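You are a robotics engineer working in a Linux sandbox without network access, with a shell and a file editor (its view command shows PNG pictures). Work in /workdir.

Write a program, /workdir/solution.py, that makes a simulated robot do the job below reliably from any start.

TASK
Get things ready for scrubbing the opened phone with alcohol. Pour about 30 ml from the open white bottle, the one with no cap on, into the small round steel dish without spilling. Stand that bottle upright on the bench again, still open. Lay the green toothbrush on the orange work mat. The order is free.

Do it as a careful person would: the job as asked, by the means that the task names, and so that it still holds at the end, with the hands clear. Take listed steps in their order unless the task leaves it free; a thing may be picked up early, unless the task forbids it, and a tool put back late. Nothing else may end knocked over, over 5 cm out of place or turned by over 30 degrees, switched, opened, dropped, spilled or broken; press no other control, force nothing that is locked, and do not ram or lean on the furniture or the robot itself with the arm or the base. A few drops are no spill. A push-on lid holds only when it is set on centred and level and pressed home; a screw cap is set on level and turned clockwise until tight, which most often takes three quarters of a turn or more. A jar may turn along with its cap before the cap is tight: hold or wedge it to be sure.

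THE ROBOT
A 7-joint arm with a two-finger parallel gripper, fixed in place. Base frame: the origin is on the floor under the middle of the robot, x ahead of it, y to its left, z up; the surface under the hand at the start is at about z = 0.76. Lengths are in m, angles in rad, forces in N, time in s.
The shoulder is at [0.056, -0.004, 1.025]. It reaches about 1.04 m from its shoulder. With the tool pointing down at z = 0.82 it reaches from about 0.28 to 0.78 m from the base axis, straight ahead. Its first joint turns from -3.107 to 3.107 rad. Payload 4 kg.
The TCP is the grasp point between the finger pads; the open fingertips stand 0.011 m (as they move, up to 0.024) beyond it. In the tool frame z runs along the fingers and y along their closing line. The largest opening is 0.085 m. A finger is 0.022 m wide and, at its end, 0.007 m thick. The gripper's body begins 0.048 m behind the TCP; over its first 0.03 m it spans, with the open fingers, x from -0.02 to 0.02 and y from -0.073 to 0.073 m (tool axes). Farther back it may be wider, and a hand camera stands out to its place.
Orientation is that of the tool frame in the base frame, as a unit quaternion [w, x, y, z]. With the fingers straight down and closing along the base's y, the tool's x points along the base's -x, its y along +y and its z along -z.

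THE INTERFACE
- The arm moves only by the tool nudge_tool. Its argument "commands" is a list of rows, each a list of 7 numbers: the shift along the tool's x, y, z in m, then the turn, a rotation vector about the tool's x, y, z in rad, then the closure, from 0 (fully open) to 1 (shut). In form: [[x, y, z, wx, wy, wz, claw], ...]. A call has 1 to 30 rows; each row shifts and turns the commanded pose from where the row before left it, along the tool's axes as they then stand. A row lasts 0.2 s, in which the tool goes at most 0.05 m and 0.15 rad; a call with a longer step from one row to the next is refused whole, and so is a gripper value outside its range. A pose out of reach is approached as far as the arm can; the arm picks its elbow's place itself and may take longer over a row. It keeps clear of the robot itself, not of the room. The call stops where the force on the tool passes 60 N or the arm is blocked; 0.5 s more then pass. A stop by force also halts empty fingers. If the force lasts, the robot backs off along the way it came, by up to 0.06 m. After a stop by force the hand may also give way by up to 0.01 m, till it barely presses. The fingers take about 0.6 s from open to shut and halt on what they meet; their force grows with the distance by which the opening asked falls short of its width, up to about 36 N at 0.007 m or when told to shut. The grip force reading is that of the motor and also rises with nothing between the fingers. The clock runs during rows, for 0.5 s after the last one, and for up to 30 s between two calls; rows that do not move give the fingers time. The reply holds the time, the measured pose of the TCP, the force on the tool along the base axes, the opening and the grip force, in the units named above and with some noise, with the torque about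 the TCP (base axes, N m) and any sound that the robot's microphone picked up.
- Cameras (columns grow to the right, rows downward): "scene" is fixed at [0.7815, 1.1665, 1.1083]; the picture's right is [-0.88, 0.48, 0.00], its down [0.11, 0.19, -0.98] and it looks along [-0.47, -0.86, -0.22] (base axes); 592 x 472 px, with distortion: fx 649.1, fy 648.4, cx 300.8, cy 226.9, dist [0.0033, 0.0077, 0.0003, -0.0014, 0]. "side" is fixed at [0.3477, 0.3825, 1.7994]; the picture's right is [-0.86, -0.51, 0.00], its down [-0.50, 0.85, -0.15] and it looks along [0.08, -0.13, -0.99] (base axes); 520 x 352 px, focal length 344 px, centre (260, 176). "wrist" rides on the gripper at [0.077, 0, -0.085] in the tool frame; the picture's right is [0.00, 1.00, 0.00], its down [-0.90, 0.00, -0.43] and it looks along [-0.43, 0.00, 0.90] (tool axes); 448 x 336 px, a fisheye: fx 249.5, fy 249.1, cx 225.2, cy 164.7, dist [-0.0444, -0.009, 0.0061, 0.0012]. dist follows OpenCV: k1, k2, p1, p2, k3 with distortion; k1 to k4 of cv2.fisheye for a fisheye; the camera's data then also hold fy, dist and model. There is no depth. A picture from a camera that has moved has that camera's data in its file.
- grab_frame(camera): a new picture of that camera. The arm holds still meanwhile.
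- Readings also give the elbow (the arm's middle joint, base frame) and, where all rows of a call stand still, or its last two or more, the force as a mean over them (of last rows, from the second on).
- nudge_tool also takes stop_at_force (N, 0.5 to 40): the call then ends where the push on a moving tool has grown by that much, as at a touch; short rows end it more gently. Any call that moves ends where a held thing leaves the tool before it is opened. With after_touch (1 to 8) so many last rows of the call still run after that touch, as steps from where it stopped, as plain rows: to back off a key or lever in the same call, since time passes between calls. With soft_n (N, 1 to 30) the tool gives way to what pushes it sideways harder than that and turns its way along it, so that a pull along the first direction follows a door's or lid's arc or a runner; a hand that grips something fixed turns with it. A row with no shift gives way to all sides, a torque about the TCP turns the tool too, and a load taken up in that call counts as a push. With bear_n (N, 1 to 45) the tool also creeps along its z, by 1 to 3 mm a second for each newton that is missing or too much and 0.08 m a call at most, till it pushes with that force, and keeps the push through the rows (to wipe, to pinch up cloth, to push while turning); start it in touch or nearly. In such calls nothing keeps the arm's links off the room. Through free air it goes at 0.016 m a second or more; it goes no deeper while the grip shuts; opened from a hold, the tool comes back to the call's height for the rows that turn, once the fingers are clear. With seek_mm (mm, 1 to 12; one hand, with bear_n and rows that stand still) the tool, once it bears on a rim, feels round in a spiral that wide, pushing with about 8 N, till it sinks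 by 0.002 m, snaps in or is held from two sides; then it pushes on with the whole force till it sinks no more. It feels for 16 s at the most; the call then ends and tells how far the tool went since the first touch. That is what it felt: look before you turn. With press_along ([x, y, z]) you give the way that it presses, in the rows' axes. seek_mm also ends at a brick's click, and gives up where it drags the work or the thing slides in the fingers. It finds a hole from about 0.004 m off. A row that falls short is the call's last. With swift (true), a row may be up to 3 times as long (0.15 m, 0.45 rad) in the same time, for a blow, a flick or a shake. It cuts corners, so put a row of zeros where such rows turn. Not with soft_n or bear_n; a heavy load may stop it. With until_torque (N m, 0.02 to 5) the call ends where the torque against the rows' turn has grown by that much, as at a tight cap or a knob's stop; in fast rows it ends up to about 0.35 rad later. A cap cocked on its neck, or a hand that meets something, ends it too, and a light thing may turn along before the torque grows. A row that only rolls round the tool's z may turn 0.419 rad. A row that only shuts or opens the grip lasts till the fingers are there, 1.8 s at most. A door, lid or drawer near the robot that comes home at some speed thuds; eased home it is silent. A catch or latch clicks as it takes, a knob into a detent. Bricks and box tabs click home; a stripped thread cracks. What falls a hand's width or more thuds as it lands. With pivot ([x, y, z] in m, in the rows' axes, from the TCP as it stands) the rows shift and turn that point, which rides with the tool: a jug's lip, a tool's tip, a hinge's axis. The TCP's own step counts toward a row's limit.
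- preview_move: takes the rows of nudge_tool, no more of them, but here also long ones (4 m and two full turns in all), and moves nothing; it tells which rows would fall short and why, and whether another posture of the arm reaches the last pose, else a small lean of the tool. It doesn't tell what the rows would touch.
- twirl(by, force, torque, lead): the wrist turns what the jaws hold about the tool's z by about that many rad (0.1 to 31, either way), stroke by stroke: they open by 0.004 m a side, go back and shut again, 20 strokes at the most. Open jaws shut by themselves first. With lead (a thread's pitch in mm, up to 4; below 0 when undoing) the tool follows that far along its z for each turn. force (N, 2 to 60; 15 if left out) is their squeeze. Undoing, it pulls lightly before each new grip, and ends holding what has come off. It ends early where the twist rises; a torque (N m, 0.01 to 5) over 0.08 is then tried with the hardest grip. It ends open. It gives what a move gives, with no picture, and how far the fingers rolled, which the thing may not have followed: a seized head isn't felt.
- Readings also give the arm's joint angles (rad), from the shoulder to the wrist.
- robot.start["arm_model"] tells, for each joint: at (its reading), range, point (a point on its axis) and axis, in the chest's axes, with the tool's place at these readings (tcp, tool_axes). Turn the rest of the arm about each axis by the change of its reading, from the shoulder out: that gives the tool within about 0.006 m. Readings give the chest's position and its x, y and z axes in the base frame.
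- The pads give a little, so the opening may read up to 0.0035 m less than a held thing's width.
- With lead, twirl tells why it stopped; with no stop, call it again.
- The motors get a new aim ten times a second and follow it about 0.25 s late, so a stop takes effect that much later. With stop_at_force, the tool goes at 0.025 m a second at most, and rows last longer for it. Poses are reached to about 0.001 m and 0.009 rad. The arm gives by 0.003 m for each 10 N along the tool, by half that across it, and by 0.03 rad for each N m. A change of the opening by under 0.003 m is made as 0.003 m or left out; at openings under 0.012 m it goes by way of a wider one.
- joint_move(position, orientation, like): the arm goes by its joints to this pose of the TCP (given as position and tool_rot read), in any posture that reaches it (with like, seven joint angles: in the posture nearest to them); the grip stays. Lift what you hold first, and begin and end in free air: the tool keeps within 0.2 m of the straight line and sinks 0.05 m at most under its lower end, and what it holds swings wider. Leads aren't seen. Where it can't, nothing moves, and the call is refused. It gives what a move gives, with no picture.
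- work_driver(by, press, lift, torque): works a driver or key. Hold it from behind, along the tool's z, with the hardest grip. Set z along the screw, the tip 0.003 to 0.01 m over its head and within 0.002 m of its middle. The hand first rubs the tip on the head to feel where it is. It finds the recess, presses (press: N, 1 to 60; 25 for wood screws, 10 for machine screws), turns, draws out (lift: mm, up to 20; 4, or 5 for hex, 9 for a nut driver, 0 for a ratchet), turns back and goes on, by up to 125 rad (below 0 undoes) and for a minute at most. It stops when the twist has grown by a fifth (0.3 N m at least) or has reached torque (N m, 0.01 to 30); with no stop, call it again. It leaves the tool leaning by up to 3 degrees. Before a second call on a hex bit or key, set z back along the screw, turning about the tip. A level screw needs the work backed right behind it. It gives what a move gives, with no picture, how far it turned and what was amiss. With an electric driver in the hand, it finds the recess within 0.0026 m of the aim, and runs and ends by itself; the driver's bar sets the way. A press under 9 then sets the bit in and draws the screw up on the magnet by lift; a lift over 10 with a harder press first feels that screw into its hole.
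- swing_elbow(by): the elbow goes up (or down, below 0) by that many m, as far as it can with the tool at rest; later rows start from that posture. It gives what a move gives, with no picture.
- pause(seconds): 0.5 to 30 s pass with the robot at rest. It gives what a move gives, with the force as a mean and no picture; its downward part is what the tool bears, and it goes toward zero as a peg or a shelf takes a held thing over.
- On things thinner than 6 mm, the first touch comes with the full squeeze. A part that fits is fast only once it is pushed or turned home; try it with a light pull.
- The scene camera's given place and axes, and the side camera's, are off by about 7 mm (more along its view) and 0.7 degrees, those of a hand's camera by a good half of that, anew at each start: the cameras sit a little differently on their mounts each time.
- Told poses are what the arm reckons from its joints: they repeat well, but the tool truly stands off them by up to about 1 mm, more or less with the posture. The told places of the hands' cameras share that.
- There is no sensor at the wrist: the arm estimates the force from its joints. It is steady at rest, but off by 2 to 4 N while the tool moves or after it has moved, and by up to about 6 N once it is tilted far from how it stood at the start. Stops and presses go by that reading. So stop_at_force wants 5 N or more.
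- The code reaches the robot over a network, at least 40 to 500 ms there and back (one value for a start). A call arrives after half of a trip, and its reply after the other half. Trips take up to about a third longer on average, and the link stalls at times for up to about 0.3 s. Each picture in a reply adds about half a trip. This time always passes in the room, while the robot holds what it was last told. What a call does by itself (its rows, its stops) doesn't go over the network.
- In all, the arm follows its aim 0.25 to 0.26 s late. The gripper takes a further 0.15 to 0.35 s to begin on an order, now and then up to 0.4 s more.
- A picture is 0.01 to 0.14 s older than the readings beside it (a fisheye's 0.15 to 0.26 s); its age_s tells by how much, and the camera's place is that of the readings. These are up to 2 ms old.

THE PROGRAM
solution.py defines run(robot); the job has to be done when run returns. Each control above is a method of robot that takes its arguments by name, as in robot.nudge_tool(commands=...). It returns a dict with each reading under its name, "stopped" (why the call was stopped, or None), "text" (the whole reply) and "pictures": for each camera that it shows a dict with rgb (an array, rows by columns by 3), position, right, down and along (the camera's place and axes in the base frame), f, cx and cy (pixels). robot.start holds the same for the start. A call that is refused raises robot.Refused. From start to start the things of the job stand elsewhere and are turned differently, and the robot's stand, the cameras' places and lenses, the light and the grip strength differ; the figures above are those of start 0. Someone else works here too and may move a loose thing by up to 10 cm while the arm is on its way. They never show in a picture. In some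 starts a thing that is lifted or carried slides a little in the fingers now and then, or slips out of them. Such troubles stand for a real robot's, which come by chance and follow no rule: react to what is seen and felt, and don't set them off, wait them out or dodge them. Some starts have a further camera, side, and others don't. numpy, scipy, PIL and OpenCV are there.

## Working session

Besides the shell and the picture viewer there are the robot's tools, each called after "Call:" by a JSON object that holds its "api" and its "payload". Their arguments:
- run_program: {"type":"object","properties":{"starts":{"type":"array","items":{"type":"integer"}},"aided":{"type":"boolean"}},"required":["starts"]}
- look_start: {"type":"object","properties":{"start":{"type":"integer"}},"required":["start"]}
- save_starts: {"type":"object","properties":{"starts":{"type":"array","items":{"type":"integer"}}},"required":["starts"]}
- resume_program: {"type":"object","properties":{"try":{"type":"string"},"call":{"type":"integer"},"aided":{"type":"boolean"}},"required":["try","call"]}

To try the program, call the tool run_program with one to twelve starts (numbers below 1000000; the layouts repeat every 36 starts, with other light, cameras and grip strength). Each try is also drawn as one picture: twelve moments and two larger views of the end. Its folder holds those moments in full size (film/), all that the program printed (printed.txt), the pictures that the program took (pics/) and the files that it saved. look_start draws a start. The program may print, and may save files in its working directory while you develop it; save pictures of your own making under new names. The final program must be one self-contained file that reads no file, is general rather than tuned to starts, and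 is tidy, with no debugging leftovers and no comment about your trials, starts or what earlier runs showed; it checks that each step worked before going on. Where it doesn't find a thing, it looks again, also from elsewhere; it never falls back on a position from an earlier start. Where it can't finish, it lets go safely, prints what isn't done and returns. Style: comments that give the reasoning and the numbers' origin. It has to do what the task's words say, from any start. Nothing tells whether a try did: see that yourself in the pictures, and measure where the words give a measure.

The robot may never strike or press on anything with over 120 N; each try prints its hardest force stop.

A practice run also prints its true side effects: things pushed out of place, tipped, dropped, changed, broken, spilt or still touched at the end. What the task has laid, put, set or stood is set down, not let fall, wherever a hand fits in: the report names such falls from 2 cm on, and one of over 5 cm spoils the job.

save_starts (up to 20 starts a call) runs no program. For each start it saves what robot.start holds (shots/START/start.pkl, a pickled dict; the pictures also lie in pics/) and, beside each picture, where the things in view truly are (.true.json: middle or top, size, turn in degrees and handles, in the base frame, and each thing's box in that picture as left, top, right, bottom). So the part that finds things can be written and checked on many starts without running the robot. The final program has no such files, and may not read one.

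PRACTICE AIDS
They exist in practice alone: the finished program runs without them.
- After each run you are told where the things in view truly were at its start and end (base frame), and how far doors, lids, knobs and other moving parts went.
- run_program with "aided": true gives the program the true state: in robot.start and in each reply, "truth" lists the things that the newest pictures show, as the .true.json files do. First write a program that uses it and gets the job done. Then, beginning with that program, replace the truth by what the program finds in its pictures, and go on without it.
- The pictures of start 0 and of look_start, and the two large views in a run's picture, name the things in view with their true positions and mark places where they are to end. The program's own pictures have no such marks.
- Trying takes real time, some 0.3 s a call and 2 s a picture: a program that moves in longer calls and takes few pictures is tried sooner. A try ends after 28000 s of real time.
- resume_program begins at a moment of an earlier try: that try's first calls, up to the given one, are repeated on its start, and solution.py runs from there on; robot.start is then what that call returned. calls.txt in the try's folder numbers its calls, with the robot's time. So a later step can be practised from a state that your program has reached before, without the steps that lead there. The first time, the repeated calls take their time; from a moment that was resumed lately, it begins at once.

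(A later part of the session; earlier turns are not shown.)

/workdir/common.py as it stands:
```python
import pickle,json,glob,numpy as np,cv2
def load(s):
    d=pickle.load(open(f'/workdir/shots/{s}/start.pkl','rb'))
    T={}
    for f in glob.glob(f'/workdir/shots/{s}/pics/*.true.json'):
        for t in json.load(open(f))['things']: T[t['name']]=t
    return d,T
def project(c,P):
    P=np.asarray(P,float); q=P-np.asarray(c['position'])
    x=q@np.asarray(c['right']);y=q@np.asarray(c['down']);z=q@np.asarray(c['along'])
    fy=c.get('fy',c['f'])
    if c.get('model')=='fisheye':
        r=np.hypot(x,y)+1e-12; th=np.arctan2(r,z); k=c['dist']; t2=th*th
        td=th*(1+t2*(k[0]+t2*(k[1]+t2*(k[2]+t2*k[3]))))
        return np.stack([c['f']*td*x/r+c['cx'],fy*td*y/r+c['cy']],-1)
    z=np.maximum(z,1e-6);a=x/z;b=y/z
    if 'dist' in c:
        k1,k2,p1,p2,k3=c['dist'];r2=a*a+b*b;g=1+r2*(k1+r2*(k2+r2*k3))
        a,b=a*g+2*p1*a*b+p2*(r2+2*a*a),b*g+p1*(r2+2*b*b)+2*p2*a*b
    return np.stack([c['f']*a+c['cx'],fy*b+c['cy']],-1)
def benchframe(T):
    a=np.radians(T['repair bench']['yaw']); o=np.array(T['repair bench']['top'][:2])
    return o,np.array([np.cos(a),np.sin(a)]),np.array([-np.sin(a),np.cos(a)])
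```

Call:
{"api": "run_program", "payload": {"starts": [3000,3003,3006,3009,3012,3015,3018,3021,3024,3027,3030,3033]}}

```text
start 3000: the program ran to its end; ended at 227 s after 196 calls; force stops 0; side effects: none; picture: runs/033_start3000/film.png
truly, at the start (base frame, m): alcohol refill bottle middle [0.655, 0.333, 0.817], turned 142.0 degrees; steel dish middle [0.493, 0.536, 0.771], turned 142.0 degrees; repair bench top [0.63, 0.502, 0.76], turned -45.0 degrees; cleaning toothbrush middle [0.409, 0.336, 0.766], turned -109.0 degrees; silicone work mat middle [0.285, 0.449, 0.761], turned -47.0 degrees; button phone board middle [0.495, 0.203, 0.768], turned -51.0 degrees; button phone housing middle [0.476, 0.211, 0.763], turned -62.0 degrees; small display middle [0.526, 0.041, 0.761], turned -44.0 degrees; syringe plunger middle [0.473, 0.263, 0.771], slid to 0.0 (shut 0.0, open 0.019); foam gasket middle [0.461, 0.249, 0.76], turned -64.0 degrees; cotton scrap middle [0.358, 0.216, 0.761]; flux syringe middle [0.54, 0.296, 0.77], turned 27.0 degrees; plastic opening wedge middle [0.531, 0.328, 0.762], turned -57.0 degrees; heating plate dial middle [0.735, 0.036, 0.821], turned to 0.0 degrees (shut 0.0, open 180.0); bath start button middle [0.614, -0.105, 0.81], slid to -0.0 (shut 0.0, open 0.002); charging board middle [0.338, 0.341, 0.763], turned -117.0 degrees
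truly, at the end (base frame, m): alcohol refill bottle middle [0.655, 0.332, 0.817], turned 141.0 degrees; steel dish middle [0.493, 0.536, 0.771], turned 142.0 degrees; repair bench top [0.63, 0.502, 0.76], turned -45.0 degrees; cleaning toothbrush middle [0.335, 0.393, 0.767], turned -116.0 degrees; silicone work mat middle [0.285, 0.449, 0.761], turned -47.0 degrees; charging board middle [0.338, 0.341, 0.763], turned -117.0 degrees; phone main board middle [0.288, 0.435, 0.763], turned -28.0 degrees; zoom knob middle [0.177, 0.455, 1.045], turned to 0.0 degrees (shut 0.0, open 270.0); tin lid middle [0.414, 0.496, 0.77], turned -45.0 degrees; focus knob middle [0.299, 0.608, 0.995], turned to -2.5 degrees (shut -180.0, open 180.0); solder paste tin middle [0.414, 0.496, 0.766], turned -45.0 degrees; microscope head middle [0.168, 0.525, 1.034], slid to -0.0003 (shut -0.02, open 0.02); phone battery middle [0.239, 0.513, 0.766], turned -51.0 degrees; opened phone middle [0.227, 0.503, 0.765], turned -51.0 degrees; syringe plunger middle [0.473, 0.263, 0.771], slid to 0.0 (shut 0.0, open 0.019); spout cap middle [0.435, 0.619, 0.867], turned -45.0 degrees
truly, parts that move: syringe plunger slides from 0 (shut) to 19 (open) mm: 0 at the start, 0 to 0 on the way, 0 at the end; heating plate dial turns from 0 (shut) to 180 (open) degrees: 0 at the start, 0 to 0 on the way, 0 at the end; bath start button slides from 0 (shut) to 2 (open) mm: -0 at the start, -0 to -0 on the way, -0 at the end; zoom knob turns from 0 (shut) to 270 (open) degrees: 0 at the start, 0 to 0 on the way, 0 at the end; microscope head slides from -20 (shut) to 20 (open) mm: -0.3 at the start, -0.3 to -0.3 on the way, -0.3 at the end; focus knob turns from -180 (shut) to 180 (open) degrees: -2.5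 at the start, -2.5 to -2.5 on the way, -2.5 at the end; heating plate button slides from 0 (shut) to 2 (open) mm: -0 at the start, -0 to -0 on the way, -0 at the end; bottle side slides from 0 (shut) to 5 (open) mm: -0 at the start, -0 to -0 on the way, -0 at the end
The bottle has slid in the fingers; it is set down and taken anew.
Poured 29 ml into the dish; the bottle stands on the bench again.
The toothbrush lies on the mat.

start 3003: the simulator could not run this start; take another

start 3006: the program ran to its end; ended at 196 s after 123 calls; force stops 0; side effects: none; picture: runs/033_start3006/film.png
truly, at the start (base frame, m): alcohol refill bottle middle [0.59, 0.498, 0.817], turned -102.0 degrees; steel dish middle [0.481, 0.62, 0.771], turned 31.0 degrees; repair bench top [0.63, 0.572, 0.76], turned -45.0 degrees; cleaning toothbrush middle [0.409, 0.407, 0.766], turned -109.0 degrees; silicone work mat middle [0.285, 0.52, 0.761], turned -47.0 degrees; zoom knob middle [0.177, 0.525, 1.045], turned to 0.0 degrees (shut 0.0, open 270.0); microscope head middle [0.168, 0.596, 1.034], slid to -0.0003 (shut -0.02, open 0.02); charging board middle [0.338, 0.412, 0.763], turned -117.0 degrees; cotton scrap middle [0.358, 0.287, 0.761]; focus knob middle [0.299, 0.679, 0.995], turned to -2.5 degrees (shut -180.0, open 180.0); phone main board middle [0.288, 0.505, 0.763], turned -28.0 degrees; syringe plunger middle [0.473, 0.334, 0.771], slid to 0.0 (shut 0.0, open 0.019); foam gasket middle [0.461, 0.319, 0.76], turned -64.0 degrees; cream usb plug middle [0.049, 0.631, 1.176], turned -45.0 degrees; button phone housing middle [0.476, 0.282, 0.763], turned -62.0 degrees; red usb plug middle [0.082, 0.665, 1.176], turned -45.0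 degrees
truly, at the end (base frame, m): alcohol refill bottle middle [0.589, 0.497, 0.817], turned -107.0 degrees; steel dish middle [0.481, 0.62, 0.771], turned 31.0 degrees; repair bench top [0.63, 0.572, 0.76], turned -45.0 degrees; cleaning toothbrush middle [0.336, 0.463, 0.767], turned -117.0 degrees; silicone work mat middle [0.285, 0.52, 0.761], turned -47.0 degrees; charging board middle [0.338, 0.412, 0.763], turned -117.0 degrees; phone main board middle [0.288, 0.505, 0.763], turned -28.0 degrees; zoom knob middle [0.177, 0.525, 1.045], turned to 0.0 degrees (shut 0.0, open 270.0); tin lid middle [0.414, 0.567, 0.77], turned -45.0 degrees; focus knob middle [0.299, 0.679, 0.995], turned to -2.5 degrees (shut -180.0, open 180.0); solder paste tin middle [0.414, 0.567, 0.766], turned -45.0 degrees; microscope head middle [0.168, 0.596, 1.034], slid to -0.0003 (shut -0.02, open 0.02); phone battery middle [0.239, 0.584, 0.766], turned -51.0 degrees; opened phone middle [0.227, 0.573, 0.765], turned -51.0 degrees; cotton scrap middle [0.358, 0.287, 0.761]; syringe plunger middle [0.473, 0.334, 0.771], slid to 0.0 (shut 0.0, open 0.019)
truly, parts that move: zoom knob turns from 0 (shut) to 270 (open) degrees: 0 at the start, 0 to 0 on the way, 0 at the end; microscope head slides from -20 (shut) to 20 (open) mm: -0.3 at the start, -0.3 to -0.3 on the way, -0.3 at the end; focus knob turns from -180 (shut) to 180 (open) degrees: -2.5 at the start, -2.5 to -2.5 on the way, -2.5 at the end; syringe plunger slides from 0 (shut) to 19 (open) mm: 0 at the start, 0 to 0 on the way, 0 at the end; heating plate dial turns from 0 (shut) to 180 (open) degrees: 0 at the start, 0 to 0 on the way, 0 at the end; bottle side slides from 0 (shut) to 5 (open) mm: -0 at the start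, -0 to -0 on the way, -0 at the end
Poured 29 ml into the dish; the bottle stands on the bench again.
The toothbrush lies on the mat.

start 3009: the program ran to its end; ended at 178 s after 139 calls; force stops 0; side effects: none; picture: runs/033_start3009/film.png
truly, at the start (base frame, m): alcohol refill bottle middle [0.563, 0.432, 0.817], turned -126.0 degrees; steel dish middle [0.383, 0.564, 0.771], turned -134.0 degrees; repair bench top [0.63, 0.502, 0.76], turned -45.0 degrees; cleaning toothbrush middle [0.409, 0.336, 0.766], turned -109.0 degrees; silicone work mat middle [0.285, 0.449, 0.761], turned -47.0 degrees; syringe plunger middle [0.473, 0.263, 0.771], slid to 0.0 (shut 0.0, open 0.019); button phone board middle [0.495, 0.203, 0.768], turned -51.0 degrees; button phone housing middle [0.476, 0.211, 0.763], turned -62.0 degrees; cotton scrap middle [0.358, 0.216, 0.761]; foam gasket middle [0.461, 0.249, 0.76], turned -64.0 degrees; flux syringe middle [0.54, 0.296, 0.77], turned 27.0 degrees; zoom knob middle [0.177, 0.455, 1.045], turned to 0.0 degrees (shut 0.0, open 270.0); small display middle [0.526, 0.041, 0.761], turned -44.0 degrees; charging board middle [0.338, 0.341, 0.763], turned -117.0 degrees; plastic opening wedge middle [0.531, 0.328, 0.762], turned -57.0 degrees; microscope head middle [0.168, 0.525, 1.034], slid to -0.0003 (shut -0.02, open 0.02)
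truly, at the end (base frame, m): alcohol refill bottle middle [0.564, 0.433, 0.817], turned -126.0 degrees; steel dish middle [0.383, 0.564, 0.771], turned -134.0 degrees; repair bench top [0.63, 0.502, 0.76], turned -45.0 degrees; cleaning toothbrush middle [0.335, 0.394, 0.767], turned -116.0 degrees; silicone work mat middle [0.285, 0.449, 0.761], turned -47.0 degrees; charging board middle [0.338, 0.341, 0.763], turned -117.0 degrees; phone main board middle [0.288, 0.435, 0.763], turned -28.0 degrees; zoom knob middle [0.177, 0.455, 1.045], turned to 0.0 degrees (shut 0.0, open 270.0); tin lid middle [0.414, 0.496, 0.77], turned -45.0 degrees; focus knob middle [0.299, 0.608, 0.995], turned to -2.5 degrees (shut -180.0, open 180.0); solder paste tin middle [0.414, 0.496, 0.766], turned -45.0 degrees; microscope head middle [0.168, 0.525, 1.034], slid to -0.0003 (shut -0.02, open 0.02); phone battery middle [0.239, 0.513, 0.766], turned -51.0 degrees; opened phone middle [0.227, 0.503, 0.765], turned -51.0 degrees; cotton scrap middle [0.358, 0.216, 0.761]; syringe plunger middle [0.473, 0.263, 0.771], slid to 0.0 (shut 0.0, open 0.019)
truly, parts that move: syringe plunger slides from 0 (shut) to 19 (open) mm: 0 at the start, 0 to 0 on the way, 0 at the end; zoom knob turns from 0 (shut) to 270 (open) degrees: 0 at the start, 0 to 0 on the way, 0 at the end; microscope head slides from -20 (shut) to 20 (open) mm: -0.3 at the start, -0.3 to -0.3 on the way, -0.3 at the end; focus knob turns from -180 (shut) to 180 (open) degrees: -2.5 at the start, -2.5 to -2.5 on the way, -2.5 at the end; heating plate dial turns from 0 (shut) to 180 (open) degrees: 0 at the start, 0 to 0 on the way, 0 at the end; heating plate button slides from 0 (shut) to 2 (open) mm: -0 at the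 start, -0 to -0 on the way, -0 at the end; bottle side slides from 0 (shut) to 5 (open) mm: -0 at the start, -0 to -0 on the way, -0 at the end; tweezers leg turns from 0 (shut) to 5 (open) degrees: -0 at the start, -0 to -0 on the way, -0 at the end
Poured 31 ml into the dish; the bottle stands on the bench again.
The toothbrush lies on the mat.

start 3012: the program ran to its end; ended at 205 s after 118 calls; force stops 0; side effects: none; picture: runs/033_start3012/film.png
truly, at the start (base frame, m): alcohol refill bottle middle [0.552, 0.319, 0.817], turned 74.0 degrees; steel dish middle [0.462, 0.419, 0.771], turned 44.0 degrees; repair bench top [0.595, 0.396, 0.76], turned -45.0 degrees; cleaning toothbrush middle [0.374, 0.23, 0.766], turned -109.0 degrees; silicone work mat middle [0.25, 0.343, 0.761], turned -47.0 degrees; focus knob middle [0.264, 0.502, 0.995], turned to -2.5 degrees (shut -180.0, open 180.0); spout cap middle [0.399, 0.513, 0.867], turned -45.0 degrees; tin lid middle [0.379, 0.39, 0.77], turned -45.0 degrees; solder paste tin middle [0.379, 0.39, 0.766], turned -45.0 degrees; bottle side middle [0.409, 0.503, 0.797], slid to -0.0 (shut 0.0, open 0.005); plastic opening wedge middle [0.496, 0.222, 0.762], turned -57.0 degrees; flux syringe middle [0.504, 0.19, 0.77], turned 27.0 degrees; opening pick middle [0.536, 0.425, 0.761], turned -5.0 degrees; alcohol squeeze bottle middle [0.399, 0.513, 0.802], turned -45.0 degrees; microscope head middle [0.133, 0.419, 1.034], slid to -0.0003 (shut -0.02, open 0.02); opening pick middle [0.564, 0.404, 0.761], turned 65.0 degrees
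truly, at the end (base frame, m): alcohol refill bottle middle [0.552, 0.319, 0.817], turned 75.0 degrees; steel dish middle [0.462, 0.419, 0.771], turned 44.0 degrees; repair bench top [0.595, 0.396, 0.76], turned -45.0 degrees; cleaning toothbrush middle [0.3, 0.288, 0.767], turned -117.0 degrees; silicone work mat middle [0.25, 0.343, 0.761], turned -47.0 degrees; charging board middle [0.303, 0.235, 0.763], turned -117.0 degrees; phone main board middle [0.253, 0.329, 0.763], turned -28.0 degrees; tin lid middle [0.379, 0.39, 0.77], turned -45.0 degrees; focus knob middle [0.264, 0.502, 0.995], turned to -2.5 degrees (shut -180.0, open 180.0); solder paste tin middle [0.379, 0.39, 0.766], turned -45.0 degrees; microscope head middle [0.133, 0.419, 1.034], slid to -0.0003 (shut -0.02, open 0.02); phone battery middle [0.203, 0.407, 0.766], turned -51.0 degrees; opened phone middle [0.192, 0.397, 0.765], turned -51.0 degrees; syringe plunger middle [0.438, 0.157, 0.771], slid to 0.0 (shut 0.0, open 0.019); spout cap middle [0.399, 0.513, 0.867], turned -45.0 degrees; foam gasket middle [0.426, 0.143, 0.76], turned -64.0 degrees
truly, parts that move: focus knob turns from -180 (shut) to 180 (open) degrees: -2.5 at the start, -2.5 to -2.5 on the way, -2.5 at the end; bottle side slides from 0 (shut) to 5 (open) mm: -0 at the start, -0 to -0 on the way, -0 at the end; microscope head slides from -20 (shut) to 20 (open) mm: -0.3 at the start, -0.3 to -0.3 on the way, -0.3 at the end; syringe plunger slides from 0 (shut) to 19 (open) mm: 0 at the start, 0 to 0 on the way, 0 at the end; zoom knob turns from 0 (shut) to 270 (open) degrees: 0 at the start, 0 to 0 on the way, 0 at the end; heating plate dial turns from 0 (shut) to 180 (open) degrees: 0 at the start, 0 to 0 on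 the way, 0 at the end; heating plate button slides from 0 (shut) to 2 (open) mm: -0 at the start, -0 to -0 on the way, -0 at the end
Poured 28 ml into the dish; the bottle stands on the bench again.
The toothbrush lies on the mat.

start 3015: the program ran to its end; ended at 222 s after 156 calls; force stops 0; side effects: none; picture: runs/033_start3015/film.png
truly, at the start (base frame, m): alcohol refill bottle middle [0.607, 0.317, 0.817], turned -141.0 degrees; steel dish middle [0.486, 0.473, 0.771], turned -160.0 degrees; repair bench top [0.63, 0.431, 0.76], turned -45.0 degrees; cleaning toothbrush middle [0.409, 0.266, 0.766], turned -109.0 degrees; silicone work mat middle [0.285, 0.378, 0.761], turned -47.0 degrees; white usb plug middle [0.015, 0.471, 1.176], turned -45.0 degrees; cream usb plug middle [0.049, 0.49, 1.176], turned -45.0 degrees; red usb plug middle [0.082, 0.523, 1.176], turned -45.0 degrees; white usb plug middle [0.097, 0.539, 1.176], turned -45.0 degrees; zoom knob middle [0.177, 0.384, 1.045], turned to 0.0 degrees (shut 0.0, open 270.0); microscope head middle [0.168, 0.455, 1.034], slid to -0.0003 (shut -0.02, open 0.02); ring light lead middle [0.103, 0.541, 0.916]; short white charging lead middle [0.007, 0.464, 0.88]; microscope boom middle [0.209, 0.597, 0.987], turned to -0.0 degrees (shut 0.0, open 40.0); focus knob middle [0.299, 0.538, 0.995], turned to -2.5 degrees (shut -180.0, open 180.0); red charging lead middle [0.057, 0.473, 0.838]
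truly, at the end (base frame, m): alcohol refill bottle middle [0.607, 0.318, 0.817], turned -132.0 degrees; steel dish middle [0.486, 0.473, 0.771], turned -160.0 degrees; repair bench top [0.63, 0.431, 0.76], turned -45.0 degrees; cleaning toothbrush middle [0.336, 0.322, 0.767], turned -118.0 degrees; silicone work mat middle [0.285, 0.378, 0.761], turned -47.0 degrees; charging board middle [0.338, 0.27, 0.763], turned -117.0 degrees; phone main board middle [0.289, 0.364, 0.763], turned -28.0 degrees; zoom knob middle [0.177, 0.384, 1.045], turned to 0.0 degrees (shut 0.0, open 270.0); tin lid middle [0.414, 0.425, 0.77], turned -45.0 degrees; focus knob middle [0.299, 0.538, 0.995], turned to -2.5 degrees (shut -180.0, open 180.0); solder paste tin middle [0.414, 0.425, 0.766], turned -45.0 degrees; microscope head middle [0.168, 0.455, 1.034], slid to -0.0003 (shut -0.02, open 0.02); phone battery middle [0.239, 0.442, 0.766], turned -51.0 degrees; opened phone middle [0.227, 0.432, 0.765], turned -51.0 degrees; syringe plunger middle [0.473, 0.192, 0.771], slid to 0.0 (shut 0.0, open 0.019); spout cap middle [0.435, 0.548, 0.867], turned -45.0 degrees
truly, parts that move: zoom knob turns from 0 (shut) to 270 (open) degrees: 0 at the start, 0 to 0 on the way, 0 at the end; microscope head slides from -20 (shut) to 20 (open) mm: -0.3 at the start, -0.3 to -0.3 on the way, -0.3 at the end; microscope boom turns from 0 (shut) to 40 (open) degrees: -0 at the start, -0 to -0 on the way, -0 at the end; focus knob turns from -180 (shut) to 180 (open) degrees: -2.5 at the start, -2.5 to -2.5 on the way, -2.5 at the end; syringe plunger slides from 0 (shut) to 19 (open) mm: 0 at the start, 0 to 0 on the way, 0 at the end; heating plate dial turns from 0 (shut) to 180 (open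) degrees: 0 at the start, 0 to 0 on the way, 0 at the end; bottle side slides from 0 (shut) to 5 (open) mm: -0 at the start, -0 to -0 on the way, -0 at the end
The bottle has slid in the fingers; it is set down and taken anew.
Poured 31 ml into the dish; the bottle stands on the bench again.
The toothbrush lies on the mat.

start 3018: the program ran to its end; ended at 248 s after 154 calls; force stops 0; side effects: none; picture: runs/033_start3018/film.png
truly, at the start (base frame, m): alcohol refill bottle middle [0.528, 0.416, 0.817], turned 36.0 degrees; steel dish middle [0.438, 0.509, 0.771], turned -45.0 degrees; repair bench top [0.595, 0.466, 0.76], turned -45.0 degrees; cleaning toothbrush middle [0.374, 0.301, 0.766], turned -109.0 degrees; silicone work mat middle [0.25, 0.413, 0.761], turned -47.0 degrees; zoom knob middle [0.142, 0.419, 1.045], turned to 0.0 degrees (shut 0.0, open 270.0); microscope head middle [0.133, 0.49, 1.034], slid to -0.0003 (shut -0.02, open 0.02); focus knob middle [0.264, 0.573, 0.995], turned to -2.5 degrees (shut -180.0, open 180.0); phone main board middle [0.253, 0.399, 0.763], turned -28.0 degrees; charging board middle [0.303, 0.306, 0.763], turned -117.0 degrees; microscope boom middle [0.174, 0.633, 0.987], turned to -0.0 degrees (shut 0.0, open 40.0); phone battery middle [0.203, 0.477, 0.766], turned -51.0 degrees; opened phone middle [0.192, 0.467, 0.765], turned -51.0 degrees; ring light lead middle [0.068, 0.576, 0.916]; tin lid middle [0.379, 0.46, 0.77], turned -45.0 degrees; red usb plug middle [0.047, 0.559, 1.176], turned -45.0 degrees
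truly, at the end (base frame, m): alcohol refill bottle middle [0.529, 0.417, 0.817], turned 37.0 degrees; steel dish middle [0.438, 0.509, 0.771], turned -45.0 degrees; repair bench top [0.595, 0.466, 0.76], turned -45.0 degrees; cleaning toothbrush middle [0.299, 0.358, 0.767], turned -117.0 degrees; silicone work mat middle [0.25, 0.413, 0.761], turned -47.0 degrees; charging board middle [0.303, 0.306, 0.763], turned -117.0 degrees; phone main board middle [0.253, 0.399, 0.763], turned -28.0 degrees; zoom knob middle [0.142, 0.419, 1.045], turned to 0.0 degrees (shut 0.0, open 270.0); tin lid middle [0.379, 0.46, 0.77], turned -45.0 degrees; focus knob middle [0.264, 0.573, 0.995], turned to -2.5 degrees (shut -180.0, open 180.0); solder paste tin middle [0.379, 0.46, 0.766], turned -45.0 degrees; microscope head middle [0.133, 0.49, 1.034], slid to -0.0003 (shut -0.02, open 0.02); phone battery middle [0.203, 0.477, 0.766], turned -51.0 degrees; opened phone middle [0.192, 0.467, 0.765], turned -51.0 degrees; cotton scrap middle [0.323, 0.181, 0.761]; spout cap middle [0.4, 0.583, 0.867], turned -45.0 degrees
truly, parts that move: zoom knob turns from 0 (shut) to 270 (open) degrees: 0 at the start, 0 to 0 on the way, 0 at the end; microscope head slides from -20 (shut) to 20 (open) mm: -0.3 at the start, -0.3 to -0.3 on the way, -0.3 at the end; focus knob turns from -180 (shut) to 180 (open) degrees: -2.5 at the start, -2.5 to -2.5 on the way, -2.5 at the end; microscope boom turns from 0 (shut) to 40 (open) degrees: -0 at the start, -0 to -0 on the way, -0 at the end; syringe plunger slides from 0 (shut) to 19 (open) mm: 0 at the start, 0 to 0 on the way, 0 at the end; heating plate dial turns from 0 (shut) to 180 (open) degrees: 0 at the start, 0 to 0 on the way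, 0 at the end; heating plate button slides from 0 (shut) to 2 (open) mm: -0 at the start, -0 to -0 on the way, -0 at the end; bottle side slides from 0 (shut) to 5 (open) mm: -0 at the start, -0 to -0 on the way, -0 at the end
Looking again: there is no room to pour.
Poured 30 ml into the dish; the bottle stands on the bench again.
The toothbrush lies on the mat.

start 3021: the program ran to its end; ended at 173 s after 128 calls; force stops 0; side effects: none; picture: runs/033_start3021/film.png
truly, at the start (base frame, m): alcohol refill bottle middle [0.627, 0.373, 0.817], turned 120.0 degrees; steel dish middle [0.469, 0.502, 0.771], turned 137.0 degrees; repair bench top [0.594, 0.537, 0.76], turned -45.0 degrees; cleaning toothbrush middle [0.383, 0.391, 0.766], turned -111.0 degrees; silicone work mat middle [0.25, 0.484, 0.761], turned -47.0 degrees; zoom knob middle [0.142, 0.49, 1.045], turned to 0.0 degrees (shut 0.0, open 270.0); microscope head middle [0.133, 0.561, 1.034], slid to -0.0003 (shut -0.02, open 0.02); short white charging lead middle [-0.028, 0.57, 0.88]; cream usb plug middle [0.013, 0.596, 1.176], turned -45.0 degrees; red charging lead middle [0.022, 0.58, 0.838]; red usb plug middle [0.046, 0.629, 1.176], turned -45.0 degrees; long white charging lead middle [0.03, 0.583, 0.832]; ring light lead middle [0.068, 0.647, 0.916]; white usb plug middle [0.062, 0.645, 1.176], turned -45.0 degrees; cream charging lead middle [0.005, 0.572, 0.806]; focus knob middle [0.264, 0.644, 0.995], turned to -2.5 degrees (shut -180.0, open 180.0)
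truly, at the end (base frame, m): alcohol refill bottle middle [0.627, 0.373, 0.817], turned 120.0 degrees; steel dish middle [0.469, 0.502, 0.771], turned 137.0 degrees; repair bench top [0.594, 0.537, 0.76], turned -45.0 degrees; cleaning toothbrush middle [0.3, 0.427, 0.767], turned -117.0 degrees; silicone work mat middle [0.25, 0.484, 0.761], turned -47.0 degrees; charging board middle [0.303, 0.376, 0.763], turned -117.0 degrees; phone main board middle [0.253, 0.47, 0.763], turned -28.0 degrees; zoom knob middle [0.142, 0.49, 1.045], turned to 0.0 degrees (shut 0.0, open 270.0); tin lid middle [0.379, 0.531, 0.77], turned -45.0 degrees; focus knob middle [0.264, 0.644, 0.995], turned to -2.5 degrees (shut -180.0, open 180.0); solder paste tin middle [0.379, 0.531, 0.766], turned -45.0 degrees; microscope head middle [0.133, 0.561, 1.034], slid to -0.0003 (shut -0.02, open 0.02); phone battery middle [0.203, 0.548, 0.766], turned -51.0 degrees; opened phone middle [0.191, 0.538, 0.765], turned -51.0 degrees; cotton scrap middle [0.323, 0.252, 0.761]; syringe plunger middle [0.438, 0.298, 0.771], slid to 0.0 (shut 0.0, open 0.019)
truly, parts that move: zoom knob turns from 0 (shut) to 270 (open) degrees: 0 at the start, 0 to 0 on the way, 0 at the end; microscope head slides from -20 (shut) to 20 (open) mm: -0.3 at the start, -0.3 to -0.3 on the way, -0.3 at the end; focus knob turns from -180 (shut) to 180 (open) degrees: -2.5 at the start, -2.5 to -2.5 on the way, -2.5 at the end; syringe plunger slides from 0 (shut) to 19 (open) mm: 0 at the start, 0 to 0 on the way, 0 at the end; heating plate dial turns from 0 (shut) to 180 (open) degrees: 0 at the start, 0 to 0 on the way, 0 at the end; heating plate button slides from 0 (shut) to 2 (open) mm: -0 at the start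, -0 to -0 on the way, -0 at the end; bottle side slides from 0 (shut) to 5 (open) mm: -0 at the start, -0 to -0 on the way, -0 at the end
Poured 29 ml into the dish; the bottle stands on the bench again.
The toothbrush lies on the mat.

start 3024: the program ran to its end; ended at 195 s after 118 calls; force stops 0; side effects: none; picture: runs/033_start3024/film.png
truly, at the start (base frame, m): alcohol refill bottle middle [0.597, 0.478, 0.817], turned 101.0 degrees; steel dish middle [0.516, 0.574, 0.771], turned 35.0 degrees; repair bench top [0.63, 0.572, 0.76], turned -45.0 degrees; cleaning toothbrush middle [0.409, 0.407, 0.766], turned -109.0 degrees; silicone work mat middle [0.285, 0.52, 0.761], turned -47.0 degrees; zoom knob middle [0.178, 0.525, 1.045], turned to 0.0 degrees (shut 0.0, open 270.0); microscope head middle [0.168, 0.596, 1.034], slid to -0.0003 (shut -0.02, open 0.02); focus knob middle [0.3, 0.679, 0.995], turned to -2.5 degrees (shut -180.0, open 180.0); phone main board middle [0.289, 0.505, 0.763], turned -28.0 degrees; charging board middle [0.339, 0.412, 0.763], turned -117.0 degrees; opened phone middle [0.227, 0.573, 0.765], turned -51.0 degrees; phone battery middle [0.239, 0.583, 0.766], turned -51.0 degrees; cotton scrap middle [0.358, 0.287, 0.761]; ring light lead middle [0.103, 0.682, 0.916]; microscope boom middle [0.209, 0.739, 0.987], turned to -0.0 degrees (shut 0.0, open 40.0); tin lid middle [0.414, 0.566, 0.77], turned -45.0 degrees
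truly, at the end (base frame, m): alcohol refill bottle middle [0.598, 0.479, 0.817], turned 100.0 degrees; steel dish middle [0.516, 0.574, 0.771], turned 35.0 degrees; repair bench top [0.63, 0.572, 0.76], turned -45.0 degrees; cleaning toothbrush middle [0.335, 0.463, 0.767], turned -117.0 degrees; silicone work mat middle [0.285, 0.52, 0.761], turned -47.0 degrees; charging board middle [0.339, 0.412, 0.763], turned -117.0 degrees; phone main board middle [0.289, 0.505, 0.763], turned -28.0 degrees; zoom knob middle [0.178, 0.525, 1.045], turned to 0.0 degrees (shut 0.0, open 270.0); tin lid middle [0.414, 0.566, 0.77], turned -45.0 degrees; focus knob middle [0.3, 0.679, 0.995], turned to -2.5 degrees (shut -180.0, open 180.0); solder paste tin middle [0.414, 0.566, 0.766], turned -45.0 degrees; microscope head middle [0.168, 0.596, 1.034], slid to -0.0003 (shut -0.02, open 0.02); phone battery middle [0.239, 0.583, 0.766], turned -51.0 degrees; opened phone middle [0.227, 0.573, 0.765], turned -51.0 degrees; cotton scrap middle [0.358, 0.287, 0.761]; syringe plunger middle [0.474, 0.333, 0.771], slid to 0.0 (shut 0.0, open 0.019)
truly, parts that move: zoom knob turns from 0 (shut) to 270 (open) degrees: 0 at the start, 0 to 0 on the way, 0 at the end; microscope head slides from -20 (shut) to 20 (open) mm: -0.3 at the start, -0.3 to -0.3 on the way, -0.3 at the end; focus knob turns from -180 (shut) to 180 (open) degrees: -2.5 at the start, -2.5 to -2.5 on the way, -2.5 at the end; microscope boom turns from 0 (shut) to 40 (open) degrees: -0 at the start, -0 to -0 on the way, -0 at the end; syringe plunger slides from 0 (shut) to 19 (open) mm: 0 at the start, 0 to 0 on the way, 0 at the end; heating plate dial turns from 0 (shut) to 180 (open) degrees: 0 at the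 start, 0 to 0 on the way, 0 at the end; heating plate button slides from 0 (shut) to 2 (open) mm: -0 at the start, -0 to -0 on the way, -0 at the end; bottle side slides from 0 (shut) to 5 (open) mm: -0 at the start, -0 to -0 on the way, -0 at the end
Poured 29 ml into the dish; the bottle stands on the bench again.
The toothbrush lies on the mat.

start 3027: the program ran to its end; ended at 208 s after 133 calls; force stops 0; side effects: none; picture: runs/033_start3027/film.png
truly, at the start (base frame, m): alcohol refill bottle middle [0.579, 0.352, 0.817], turned -152.0 degrees; steel dish middle [0.403, 0.545, 0.771], turned -45.0 degrees; repair bench top [0.559, 0.502, 0.76], turned -45.0 degrees; cleaning toothbrush middle [0.351, 0.36, 0.765], turned -114.0 degrees; silicone work mat middle [0.215, 0.449, 0.761], turned -47.0 degrees; white usb plug middle [-0.055, 0.542, 1.176], turned -45.0 degrees; cream usb plug middle [-0.022, 0.561, 1.176], turned -45.0 degrees; zoom knob middle [0.107, 0.455, 1.045], turned to 0.0 degrees (shut 0.0, open 270.0); red usb plug middle [0.011, 0.594, 1.176], turned -45.0 degrees; white usb plug middle [0.027, 0.61, 1.176], turned -45.0 degrees; microscope head middle [0.097, 0.525, 1.034], slid to -0.0003 (shut -0.02, open 0.02); short white charging lead middle [-0.064, 0.535, 0.88]; ring light lead middle [0.032, 0.611, 0.916]; focus knob middle [0.229, 0.608, 0.995], turned to -2.5 degrees (shut -180.0, open 180.0); microscope boom middle [0.138, 0.668, 0.987], turned to -0.0 degrees (shut 0.0, open 40.0); red charging lead middle [-0.013, 0.544, 0.838]
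truly, at the end (base frame, m): alcohol refill bottle middle [0.579, 0.352, 0.817], turned -152.0 degrees; steel dish middle [0.403, 0.545, 0.771], turned -45.0 degrees; repair bench top [0.559, 0.502, 0.76], turned -45.0 degrees; cleaning toothbrush middle [0.264, 0.393, 0.767], turned -117.0 degrees; silicone work mat middle [0.215, 0.449, 0.761], turned -47.0 degrees; charging board middle [0.268, 0.341, 0.763], turned -117.0 degrees; phone main board middle [0.218, 0.435, 0.763], turned -28.0 degrees; zoom knob middle [0.107, 0.455, 1.045], turned to 0.0 degrees (shut 0.0, open 270.0); tin lid middle [0.343, 0.496, 0.77], turned -45.0 degrees; focus knob middle [0.229, 0.608, 0.995], turned to -2.5 degrees (shut -180.0, open 180.0); solder paste tin middle [0.343, 0.496, 0.766], turned -45.0 degrees; microscope head middle [0.097, 0.525, 1.034], slid to -0.0003 (shut -0.02, open 0.02); phone battery middle [0.168, 0.513, 0.766], turned -51.0 degrees; opened phone middle [0.156, 0.503, 0.765], turned -51.0 degrees; syringe plunger middle [0.403, 0.263, 0.771], slid to 0.0 (shut 0.0, open 0.019); spout cap middle [0.364, 0.619, 0.867], turned -45.0 degrees
truly, parts that move: zoom knob turns from 0 (shut) to 270 (open) degrees: 0 at the start, 0 to 0 on the way, 0 at the end; microscope head slides from -20 (shut) to 20 (open) mm: -0.3 at the start, -0.3 to -0.3 on the way, -0.3 at the end; focus knob turns from -180 (shut) to 180 (open) degrees: -2.5 at the start, -2.5 to -2.5 on the way, -2.5 at the end; microscope boom turns from 0 (shut) to 40 (open) degrees: -0 at the start, -0 to -0 on the way, -0 at the end; syringe plunger slides from 0 (shut) to 19 (open) mm: 0 at the start, 0 to 0 on the way, 0 at the end; heating plate dial turns from 0 (shut) to 180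 (open) degrees: 0 at the start, 0 to 0 on the way, 0 at the end; heating plate button slides from 0 (shut) to 2 (open) mm: -0 at the start, -0 to -0 on the way, -0 at the end; bottle side slides from 0 (shut) to 5 (open) mm: -0 at the start, -0 to -0 on the way, -0 at the end
Poured 32 ml into the dish; the bottle stands on the bench again.
The toothbrush lies on the mat.

start 3030: the program ran to its end; ended at 175 s after 130 calls; force stops 0; side effects: none; picture: runs/033_start3030/film.png
truly, at the start (base frame, m): alcohol refill bottle middle [0.69, 0.331, 0.817], turned 94.0 degrees; steel dish middle [0.544, 0.474, 0.771], turned -45.0 degrees; repair bench top [0.701, 0.431, 0.76], turned -45.0 degrees; cleaning toothbrush middle [0.48, 0.266, 0.766], turned -109.0 degrees; silicone work mat middle [0.356, 0.378, 0.761], turned -47.0 degrees; zoom knob middle [0.248, 0.384, 1.045], turned to 0.0 degrees (shut 0.0, open 270.0); microscope head middle [0.239, 0.455, 1.034], slid to -0.0003 (shut -0.02, open 0.02); focus knob middle [0.37, 0.538, 0.995], turned to -2.5 degrees (shut -180.0, open 180.0); white usb plug middle [0.168, 0.539, 1.176], turned -45.0 degrees; microscope boom middle [0.279, 0.597, 0.987], turned to -0.0 degrees (shut 0.0, open 40.0); phone main board middle [0.359, 0.364, 0.763], turned -28.0 degrees; ring light lead middle [0.174, 0.541, 0.916]; charging board middle [0.409, 0.27, 0.763], turned -117.0 degrees; phone battery middle [0.309, 0.442, 0.766], turned -51.0 degrees; opened phone middle [0.298, 0.432, 0.765], turned -51.0 degrees; red charging lead middle [0.128, 0.473, 0.838]
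truly, at the end (base frame, m): alcohol refill bottle middle [0.691, 0.332, 0.817], turned 94.0 degrees; steel dish middle [0.544, 0.474, 0.771], turned -45.0 degrees; repair bench top [0.701, 0.431, 0.76], turned -45.0 degrees; cleaning toothbrush middle [0.405, 0.321, 0.767], turned -118.0 degrees; silicone work mat middle [0.356, 0.378, 0.761], turned -47.0 degrees; charging board middle [0.409, 0.27, 0.763], turned -117.0 degrees; phone main board middle [0.359, 0.364, 0.763], turned -28.0 degrees; zoom knob middle [0.248, 0.384, 1.045], turned to 0.0 degrees (shut 0.0, open 270.0); tin lid middle [0.485, 0.425, 0.77], turned -45.0 degrees; focus knob middle [0.37, 0.538, 0.995], turned to -2.5 degrees (shut -180.0, open 180.0); solder paste tin middle [0.485, 0.425, 0.766], turned -45.0 degrees; microscope head middle [0.239, 0.455, 1.034], slid to -0.0003 (shut -0.02, open 0.02); phone battery middle [0.309, 0.442, 0.766], turned -51.0 degrees; opened phone middle [0.298, 0.432, 0.765], turned -51.0 degrees; cotton scrap middle [0.429, 0.146, 0.761]; syringe plunger middle [0.544, 0.192, 0.771], slid to 0.0 (shut 0.0, open 0.019)
truly, parts that move: zoom knob turns from 0 (shut) to 270 (open) degrees: 0 at the start, 0 to 0 on the way, 0 at the end; microscope head slides from -20 (shut) to 20 (open) mm: -0.3 at the start, -0.3 to -0.3 on the way, -0.3 at the end; focus knob turns from -180 (shut) to 180 (open) degrees: -2.5 at the start, -2.5 to -2.5 on the way, -2.5 at the end; microscope boom turns from 0 (shut) to 40 (open) degrees: -0 at the start, -0 to -0 on the way, -0 at the end; syringe plunger slides from 0 (shut) to 19 (open) mm: 0 at the start, 0 to 0 on the way, 0 at the end; heating plate dial turns from 0 (shut) to 180 (open) degrees: 0 at the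 start, 0 to 0 on the way, 0 at the end; bottle side slides from 0 (shut) to 5 (open) mm: -0 at the start, -0 to -0 on the way, -0 at the end
Poured 28 ml into the dish; the bottle stands on the bench again.
The toothbrush lies on the mat.

start 3033: the program ran to its end; ended at 175 s after 129 calls; force stops 0; side effects: none; picture: runs/033_start3033/film.png
truly, at the start (base frame, m): alcohol refill bottle middle [0.518, 0.415, 0.817], turned -141.0 degrees; steel dish middle [0.403, 0.545, 0.771], turned -45.0 degrees; repair bench top [0.559, 0.502, 0.76], turned -45.0 degrees; cleaning toothbrush middle [0.338, 0.336, 0.766], turned -109.0 degrees; silicone work mat middle [0.215, 0.449, 0.761], turned -47.0 degrees; zoom knob middle [0.107, 0.455, 1.045], turned to 0.0 degrees (shut 0.0, open 270.0); microscope head middle [0.097, 0.525, 1.034], slid to -0.0003 (shut -0.02, open 0.02); focus knob middle [0.229, 0.608, 0.995], turned to -2.5 degrees (shut -180.0, open 180.0); microscope boom middle [0.138, 0.668, 0.987], turned to -0.0 degrees (shut 0.0, open 40.0); ring light lead middle [0.032, 0.611, 0.916]; red usb plug middle [0.011, 0.594, 1.176], turned -45.0 degrees; white usb plug middle [0.027, 0.61, 1.176], turned -45.0 degrees; cream usb plug middle [-0.022, 0.561, 1.176], turned -45.0 degrees; phone main board middle [0.218, 0.435, 0.763], turned -28.0 degrees; phone battery middle [0.168, 0.513, 0.766], turned -51.0 degrees; opened phone middle [0.156, 0.503, 0.765], turned -51.0 degrees
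truly, at the end (base frame, m): alcohol refill bottle middle [0.519, 0.415, 0.817], turned -142.0 degrees; steel dish middle [0.403, 0.545, 0.771], turned -45.0 degrees; repair bench top [0.559, 0.502, 0.76], turned -45.0 degrees; cleaning toothbrush middle [0.266, 0.391, 0.767], turned -117.0 degrees; silicone work mat middle [0.215, 0.449, 0.761], turned -47.0 degrees; charging board middle [0.268, 0.341, 0.763], turned -117.0 degrees; phone main board middle [0.218, 0.435, 0.763], turned -28.0 degrees; zoom knob middle [0.107, 0.455, 1.045], turned to 0.0 degrees (shut 0.0, open 270.0); tin lid middle [0.343, 0.496, 0.77], turned -45.0 degrees; focus knob middle [0.229, 0.608, 0.995], turned to -2.5 degrees (shut -180.0, open 180.0); solder paste tin middle [0.343, 0.496, 0.766], turned -45.0 degrees; microscope head middle [0.097, 0.525, 1.034], slid to -0.0003 (shut -0.02, open 0.02); phone battery middle [0.168, 0.513, 0.766], turned -51.0 degrees; opened phone middle [0.156, 0.503, 0.765], turned -51.0 degrees; cotton scrap middle [0.288, 0.216, 0.761]; syringe plunger middle [0.403, 0.263, 0.771], slid to 0.0 (shut 0.0, open 0.019)
truly, parts that move: zoom knob turns from 0 (shut) to 270 (open) degrees: 0 at the start, 0 to 0 on the way, 0 at the end; microscope head slides from -20 (shut) to 20 (open) mm: -0.3 at the start, -0.3 to -0.3 on the way, -0.3 at the end; focus knob turns from -180 (shut) to 180 (open) degrees: -2.5 at the start, -2.5 to -2.5 on the way, -2.5 at the end; microscope boom turns from 0 (shut) to 40 (open) degrees: -0 at the start, -0 to -0 on the way, -0 at the end; syringe plunger slides from 0 (shut) to 19 (open) mm: 0 at the start, 0 to 0 on the way, 0 at the end; heating plate dial turns from 0 (shut) to 180 (open) degrees: 0 at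 the start, 0 to 0 on the way, 0 at the end; heating plate button slides from 0 (shut) to 2 (open) mm: -0 at the start, -0 to -0 on the way, -0 at the end; bottle side slides from 0 (shut) to 5 (open) mm: -0 at the start, -0 to -0 on the way, -0 at the end
Poured 30 ml into the dish; the bottle stands on the bench again.
The toothbrush lies on the mat.
```

View /workdir/runs/033_start3018/film.png

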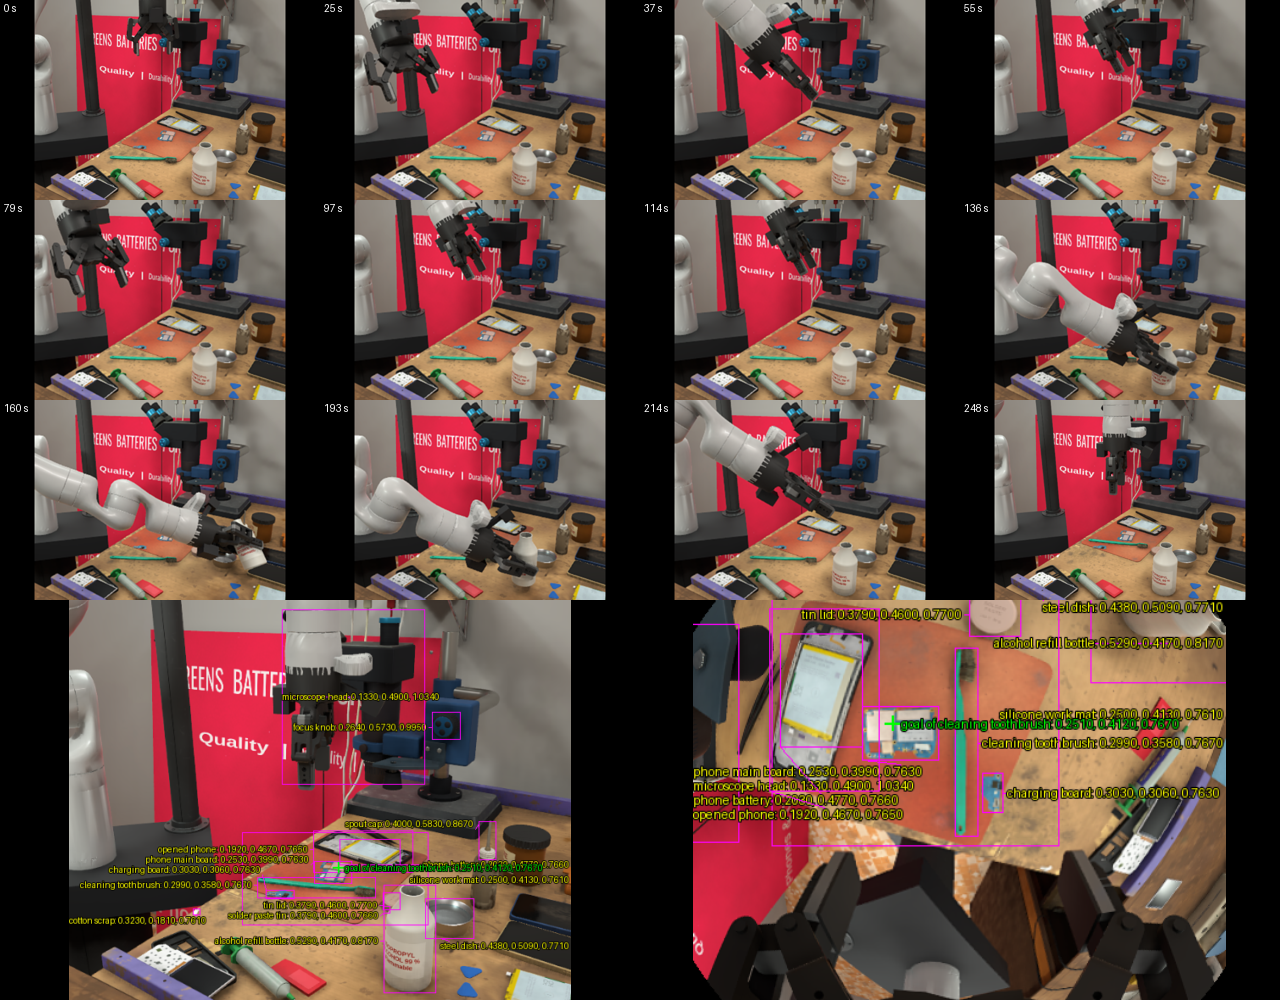

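```bash
cd /workdir && ls runs/033_start3018 runs/033_start3018/film; ls runs/033_start3018/pics | head -70; cat dev.py; cat t_plan2.py
```

```text
runs/033_start3018:
calls.txt
film
film.png
pics
printed.txt
solution.py

runs/033_start3018/film:
00_0s.png
01_25s.png
02_37s.png
03_55s.png
04_79s.png
05_97s.png
06_114s.png
07_136s.png
08_160s.png
09_193s.png
10_214s.png
11_248s.png
000_scene.json
000_scene.png
000_side.json
000_side.png
000_wrist.json
000_wrist.png
008_wrist.json
008_wrist.png
012_wrist.json
012_wrist.png
015_wrist.json
015_wrist.png
019_wrist.json
019_wrist.png
023_wrist.json
023_wrist.png
026_wrist.json
026_wrist.png
030_wrist.json
030_wrist.png
034_wrist.json
034_wrist.png
037_wrist.json
037_wrist.png
041_wrist.json
041_wrist.png
045_wrist.json
045_wrist.png
049_wrist.json
049_wrist.png
052_wrist.json
052_wrist.png
056_wrist.json
056_wrist.png
060_wrist.json
060_wrist.png
063_wrist.json
063_wrist.png
067_wrist.json
067_wrist.png
071_wrist.json
071_wrist.png
074_wrist.json
074_wrist.png
078_wrist.json
078_wrist.png
085_wrist.json
085_wrist.png
088_wrist.json
088_wrist.png
092_wrist.json
092_wrist.png
095_wrist.json
095_wrist.png
099_wrist.json
099_wrist.png
103_wrist.json
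103_wrist.png
107_wrist.json
107_wrist.png
110_wrist.json
110_wrist.png
113_wrist.json
113_wrist.png
117_wrist.json
117_wrist.png
120_wrist.json
120_wrist.png
124_wrist.json
124_wrist.png
import glob,pickle,json,time,sys
for f in sorted(glob.glob('/workdir/src/*.py')): exec(compile(open(f).read(),f,'exec'))
np.set_printoptions(precision=4,suppress=True,linewidth=170)
def runlog(name):
    return pickle.load(open(glob.glob(f'/workdir/runs/{name}')[0]+'/log.pkl','rb'))
def truths(r): return {t['name']:t for t in r['truth']}
def bframe(T):
    a=np.radians(T['repair bench']['yaw']); o=np.array([*T['repair bench']['top'][:2],0])
    return o,np.array([np.cos(a),np.sin(a),0]),np.array([-np.sin(a),np.cos(a),0])
def tile(ims,cols,out='/workdir/v/a.png'):
    H=max(i.shape[0] for i in ims);W=max(i.shape[1] for i in ims)
    ims=[i if i.ndim==3 else np.dstack([i]*3) for i in ims]
    ims=[cv2.copyMakeBorder(np.clip(i,0,255).astype(np.uint8),0,H-i.shape[0],0,W-i.shape[1],0) for i in ims]
    while len(ims)%cols: ims.append(np.zeros_like(ims[0]))
    cv2.imwrite(out,np.vstack([np.hstack(ims[i:i+cols]) for i in range(0,len(ims),cols)])[...,::-1])
S6=[1,2,3,6,8,13,15,17,22,26,28,38]
S9=[0,4,6,7,9,14,16,21,25,38]
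def grabs(log): return [r for n,k,r in log if n=='grab_frame' and k['camera']=='wrist']
def wpics(log): return [r['pictures']['wrist'] for r in grabs(log)]
def alltruth(log):
    T={}
    for n,k,r in log:
        if isinstance(r,dict):
            for t in r.get('truth',[]): T.setdefault(t['name'],t)
    return T
def truemat(T):
    m=T['silicone work mat']; a=np.radians(m['yaw']); return Mat(np.array(m['centre']),np.array([np.cos(a),np.sin(a),0]))
def plot(curves,title='',size=(500,260),xt=10):
    im=np.full((size[1],size[0],3),255,np.uint8)
    X=np.concatenate([np.asarray(c[0],float) for c in curves]); Y=np.concatenate([np.ma.filled(np.ma.asarray(c[1],float),np.nan) for c in curves])
    x0,x1,y0,y1=np.nanmin(X),np.nanmax(X),np.nanmin(Y),np.nanmax(Y)
    fx=lambda x:(x-x0)/(x1-x0)*(size[0]-20)+10; fy=lambda y:size[1]-20-(y-y0)/(y1-y0+1e-9)*(size[1]-40)
    for t in np.arange(np.ceil(x0/xt)*xt,x1,xt):
        cv2.line(im,(int(fx(t)),0),(int(fx(t)),size[1]),(220,220,220)); cv2.putText(im,'%g'%t,(int(fx(t)),size[1]-4),0,.4,(0,0,0))
    for c,col in zip(curves,itertools.cycle([(200,0,0),(0,150,0),(0,0,220),(200,120,0),(150,0,150),(0,150,150)])):
        y=np.ma.filled(np.ma.asarray(c[1],float),np.nan); ok=np.isfinite(y)
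        if ok.any(): cv2.polylines(im,[np.c_[fx(np.asarray(c[0])[ok]),fy(y[ok])].astype(np.int32)],False,col,1,cv2.LINE_AA)
    cv2.putText(im,f'{title} [{y0:.3g},{y1:.3g}]',(10,14),0,.5,(0,0,0)); return im

def DEBUG(*a): print('#',*a)
def mount_of(log):
    P=wpics(log); mat=truemat(alltruth(log))
    return calibrate([P[i] for i in (0,1,4,7)],Grid(mat.place(.18,.13,0),(.62,.56),.00125,mat.right))[0]
exec(open('dev.py').read())
from common import load
exec(open('t_diag.py').read())
_rate=rate
def rate(chain,room,q,routes,bodies):
    global LAST
    sc=_rate(chain,room,q,routes,bodies); i=sc.argmax(); LAST=(chain,room,q[i],routes[i],bodies); return sc
pts,c,r,B,D=pickle.load(open('tops.pkl','rb'))[0]; m0=Mat(c,r)
p=tops_of(pts[fixture_distance(m0,pts)>.035]); p=p[(np.linalg.norm(flat(p-B),axis=1)>.042)&(np.linalg.norm(flat(p-D),axis=1)>.0455)]; L=m0.local(p)
if __name__=='__main__':
  for s in [int(a) for a in sys.argv[1:]] or range(36):
    d,T=load(s); mat=truemat(T); B=np.array(T['alcohol refill bottle']['centre']); D=np.array(T['steel dish']['centre'])
    room=Room(mat,np.concatenate([mat.centre+L@np.array([mat.right,mat.ahead,UP]),flat(D)+UP*.773+.0335*spokes(UP,24)]))
    for hold in HOLDS[:1+(s in (7,15,21,26,32))]:
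        t=time.time()
        sc,(h,(hp,side)),q=plan_pour(Chain(d),room,B,D,hold)
        print('%2d g%2.0f %.4f h %4.0f | hp %4.0f side %2d sw %.1f'%(s,np.degrees(hold.pitch),sc,np.degrees(h-mat.heading),np.degrees(hp-mat.heading),side,q[2]),diag(*LAST),'%.1fs'%(time.time()-t))
```

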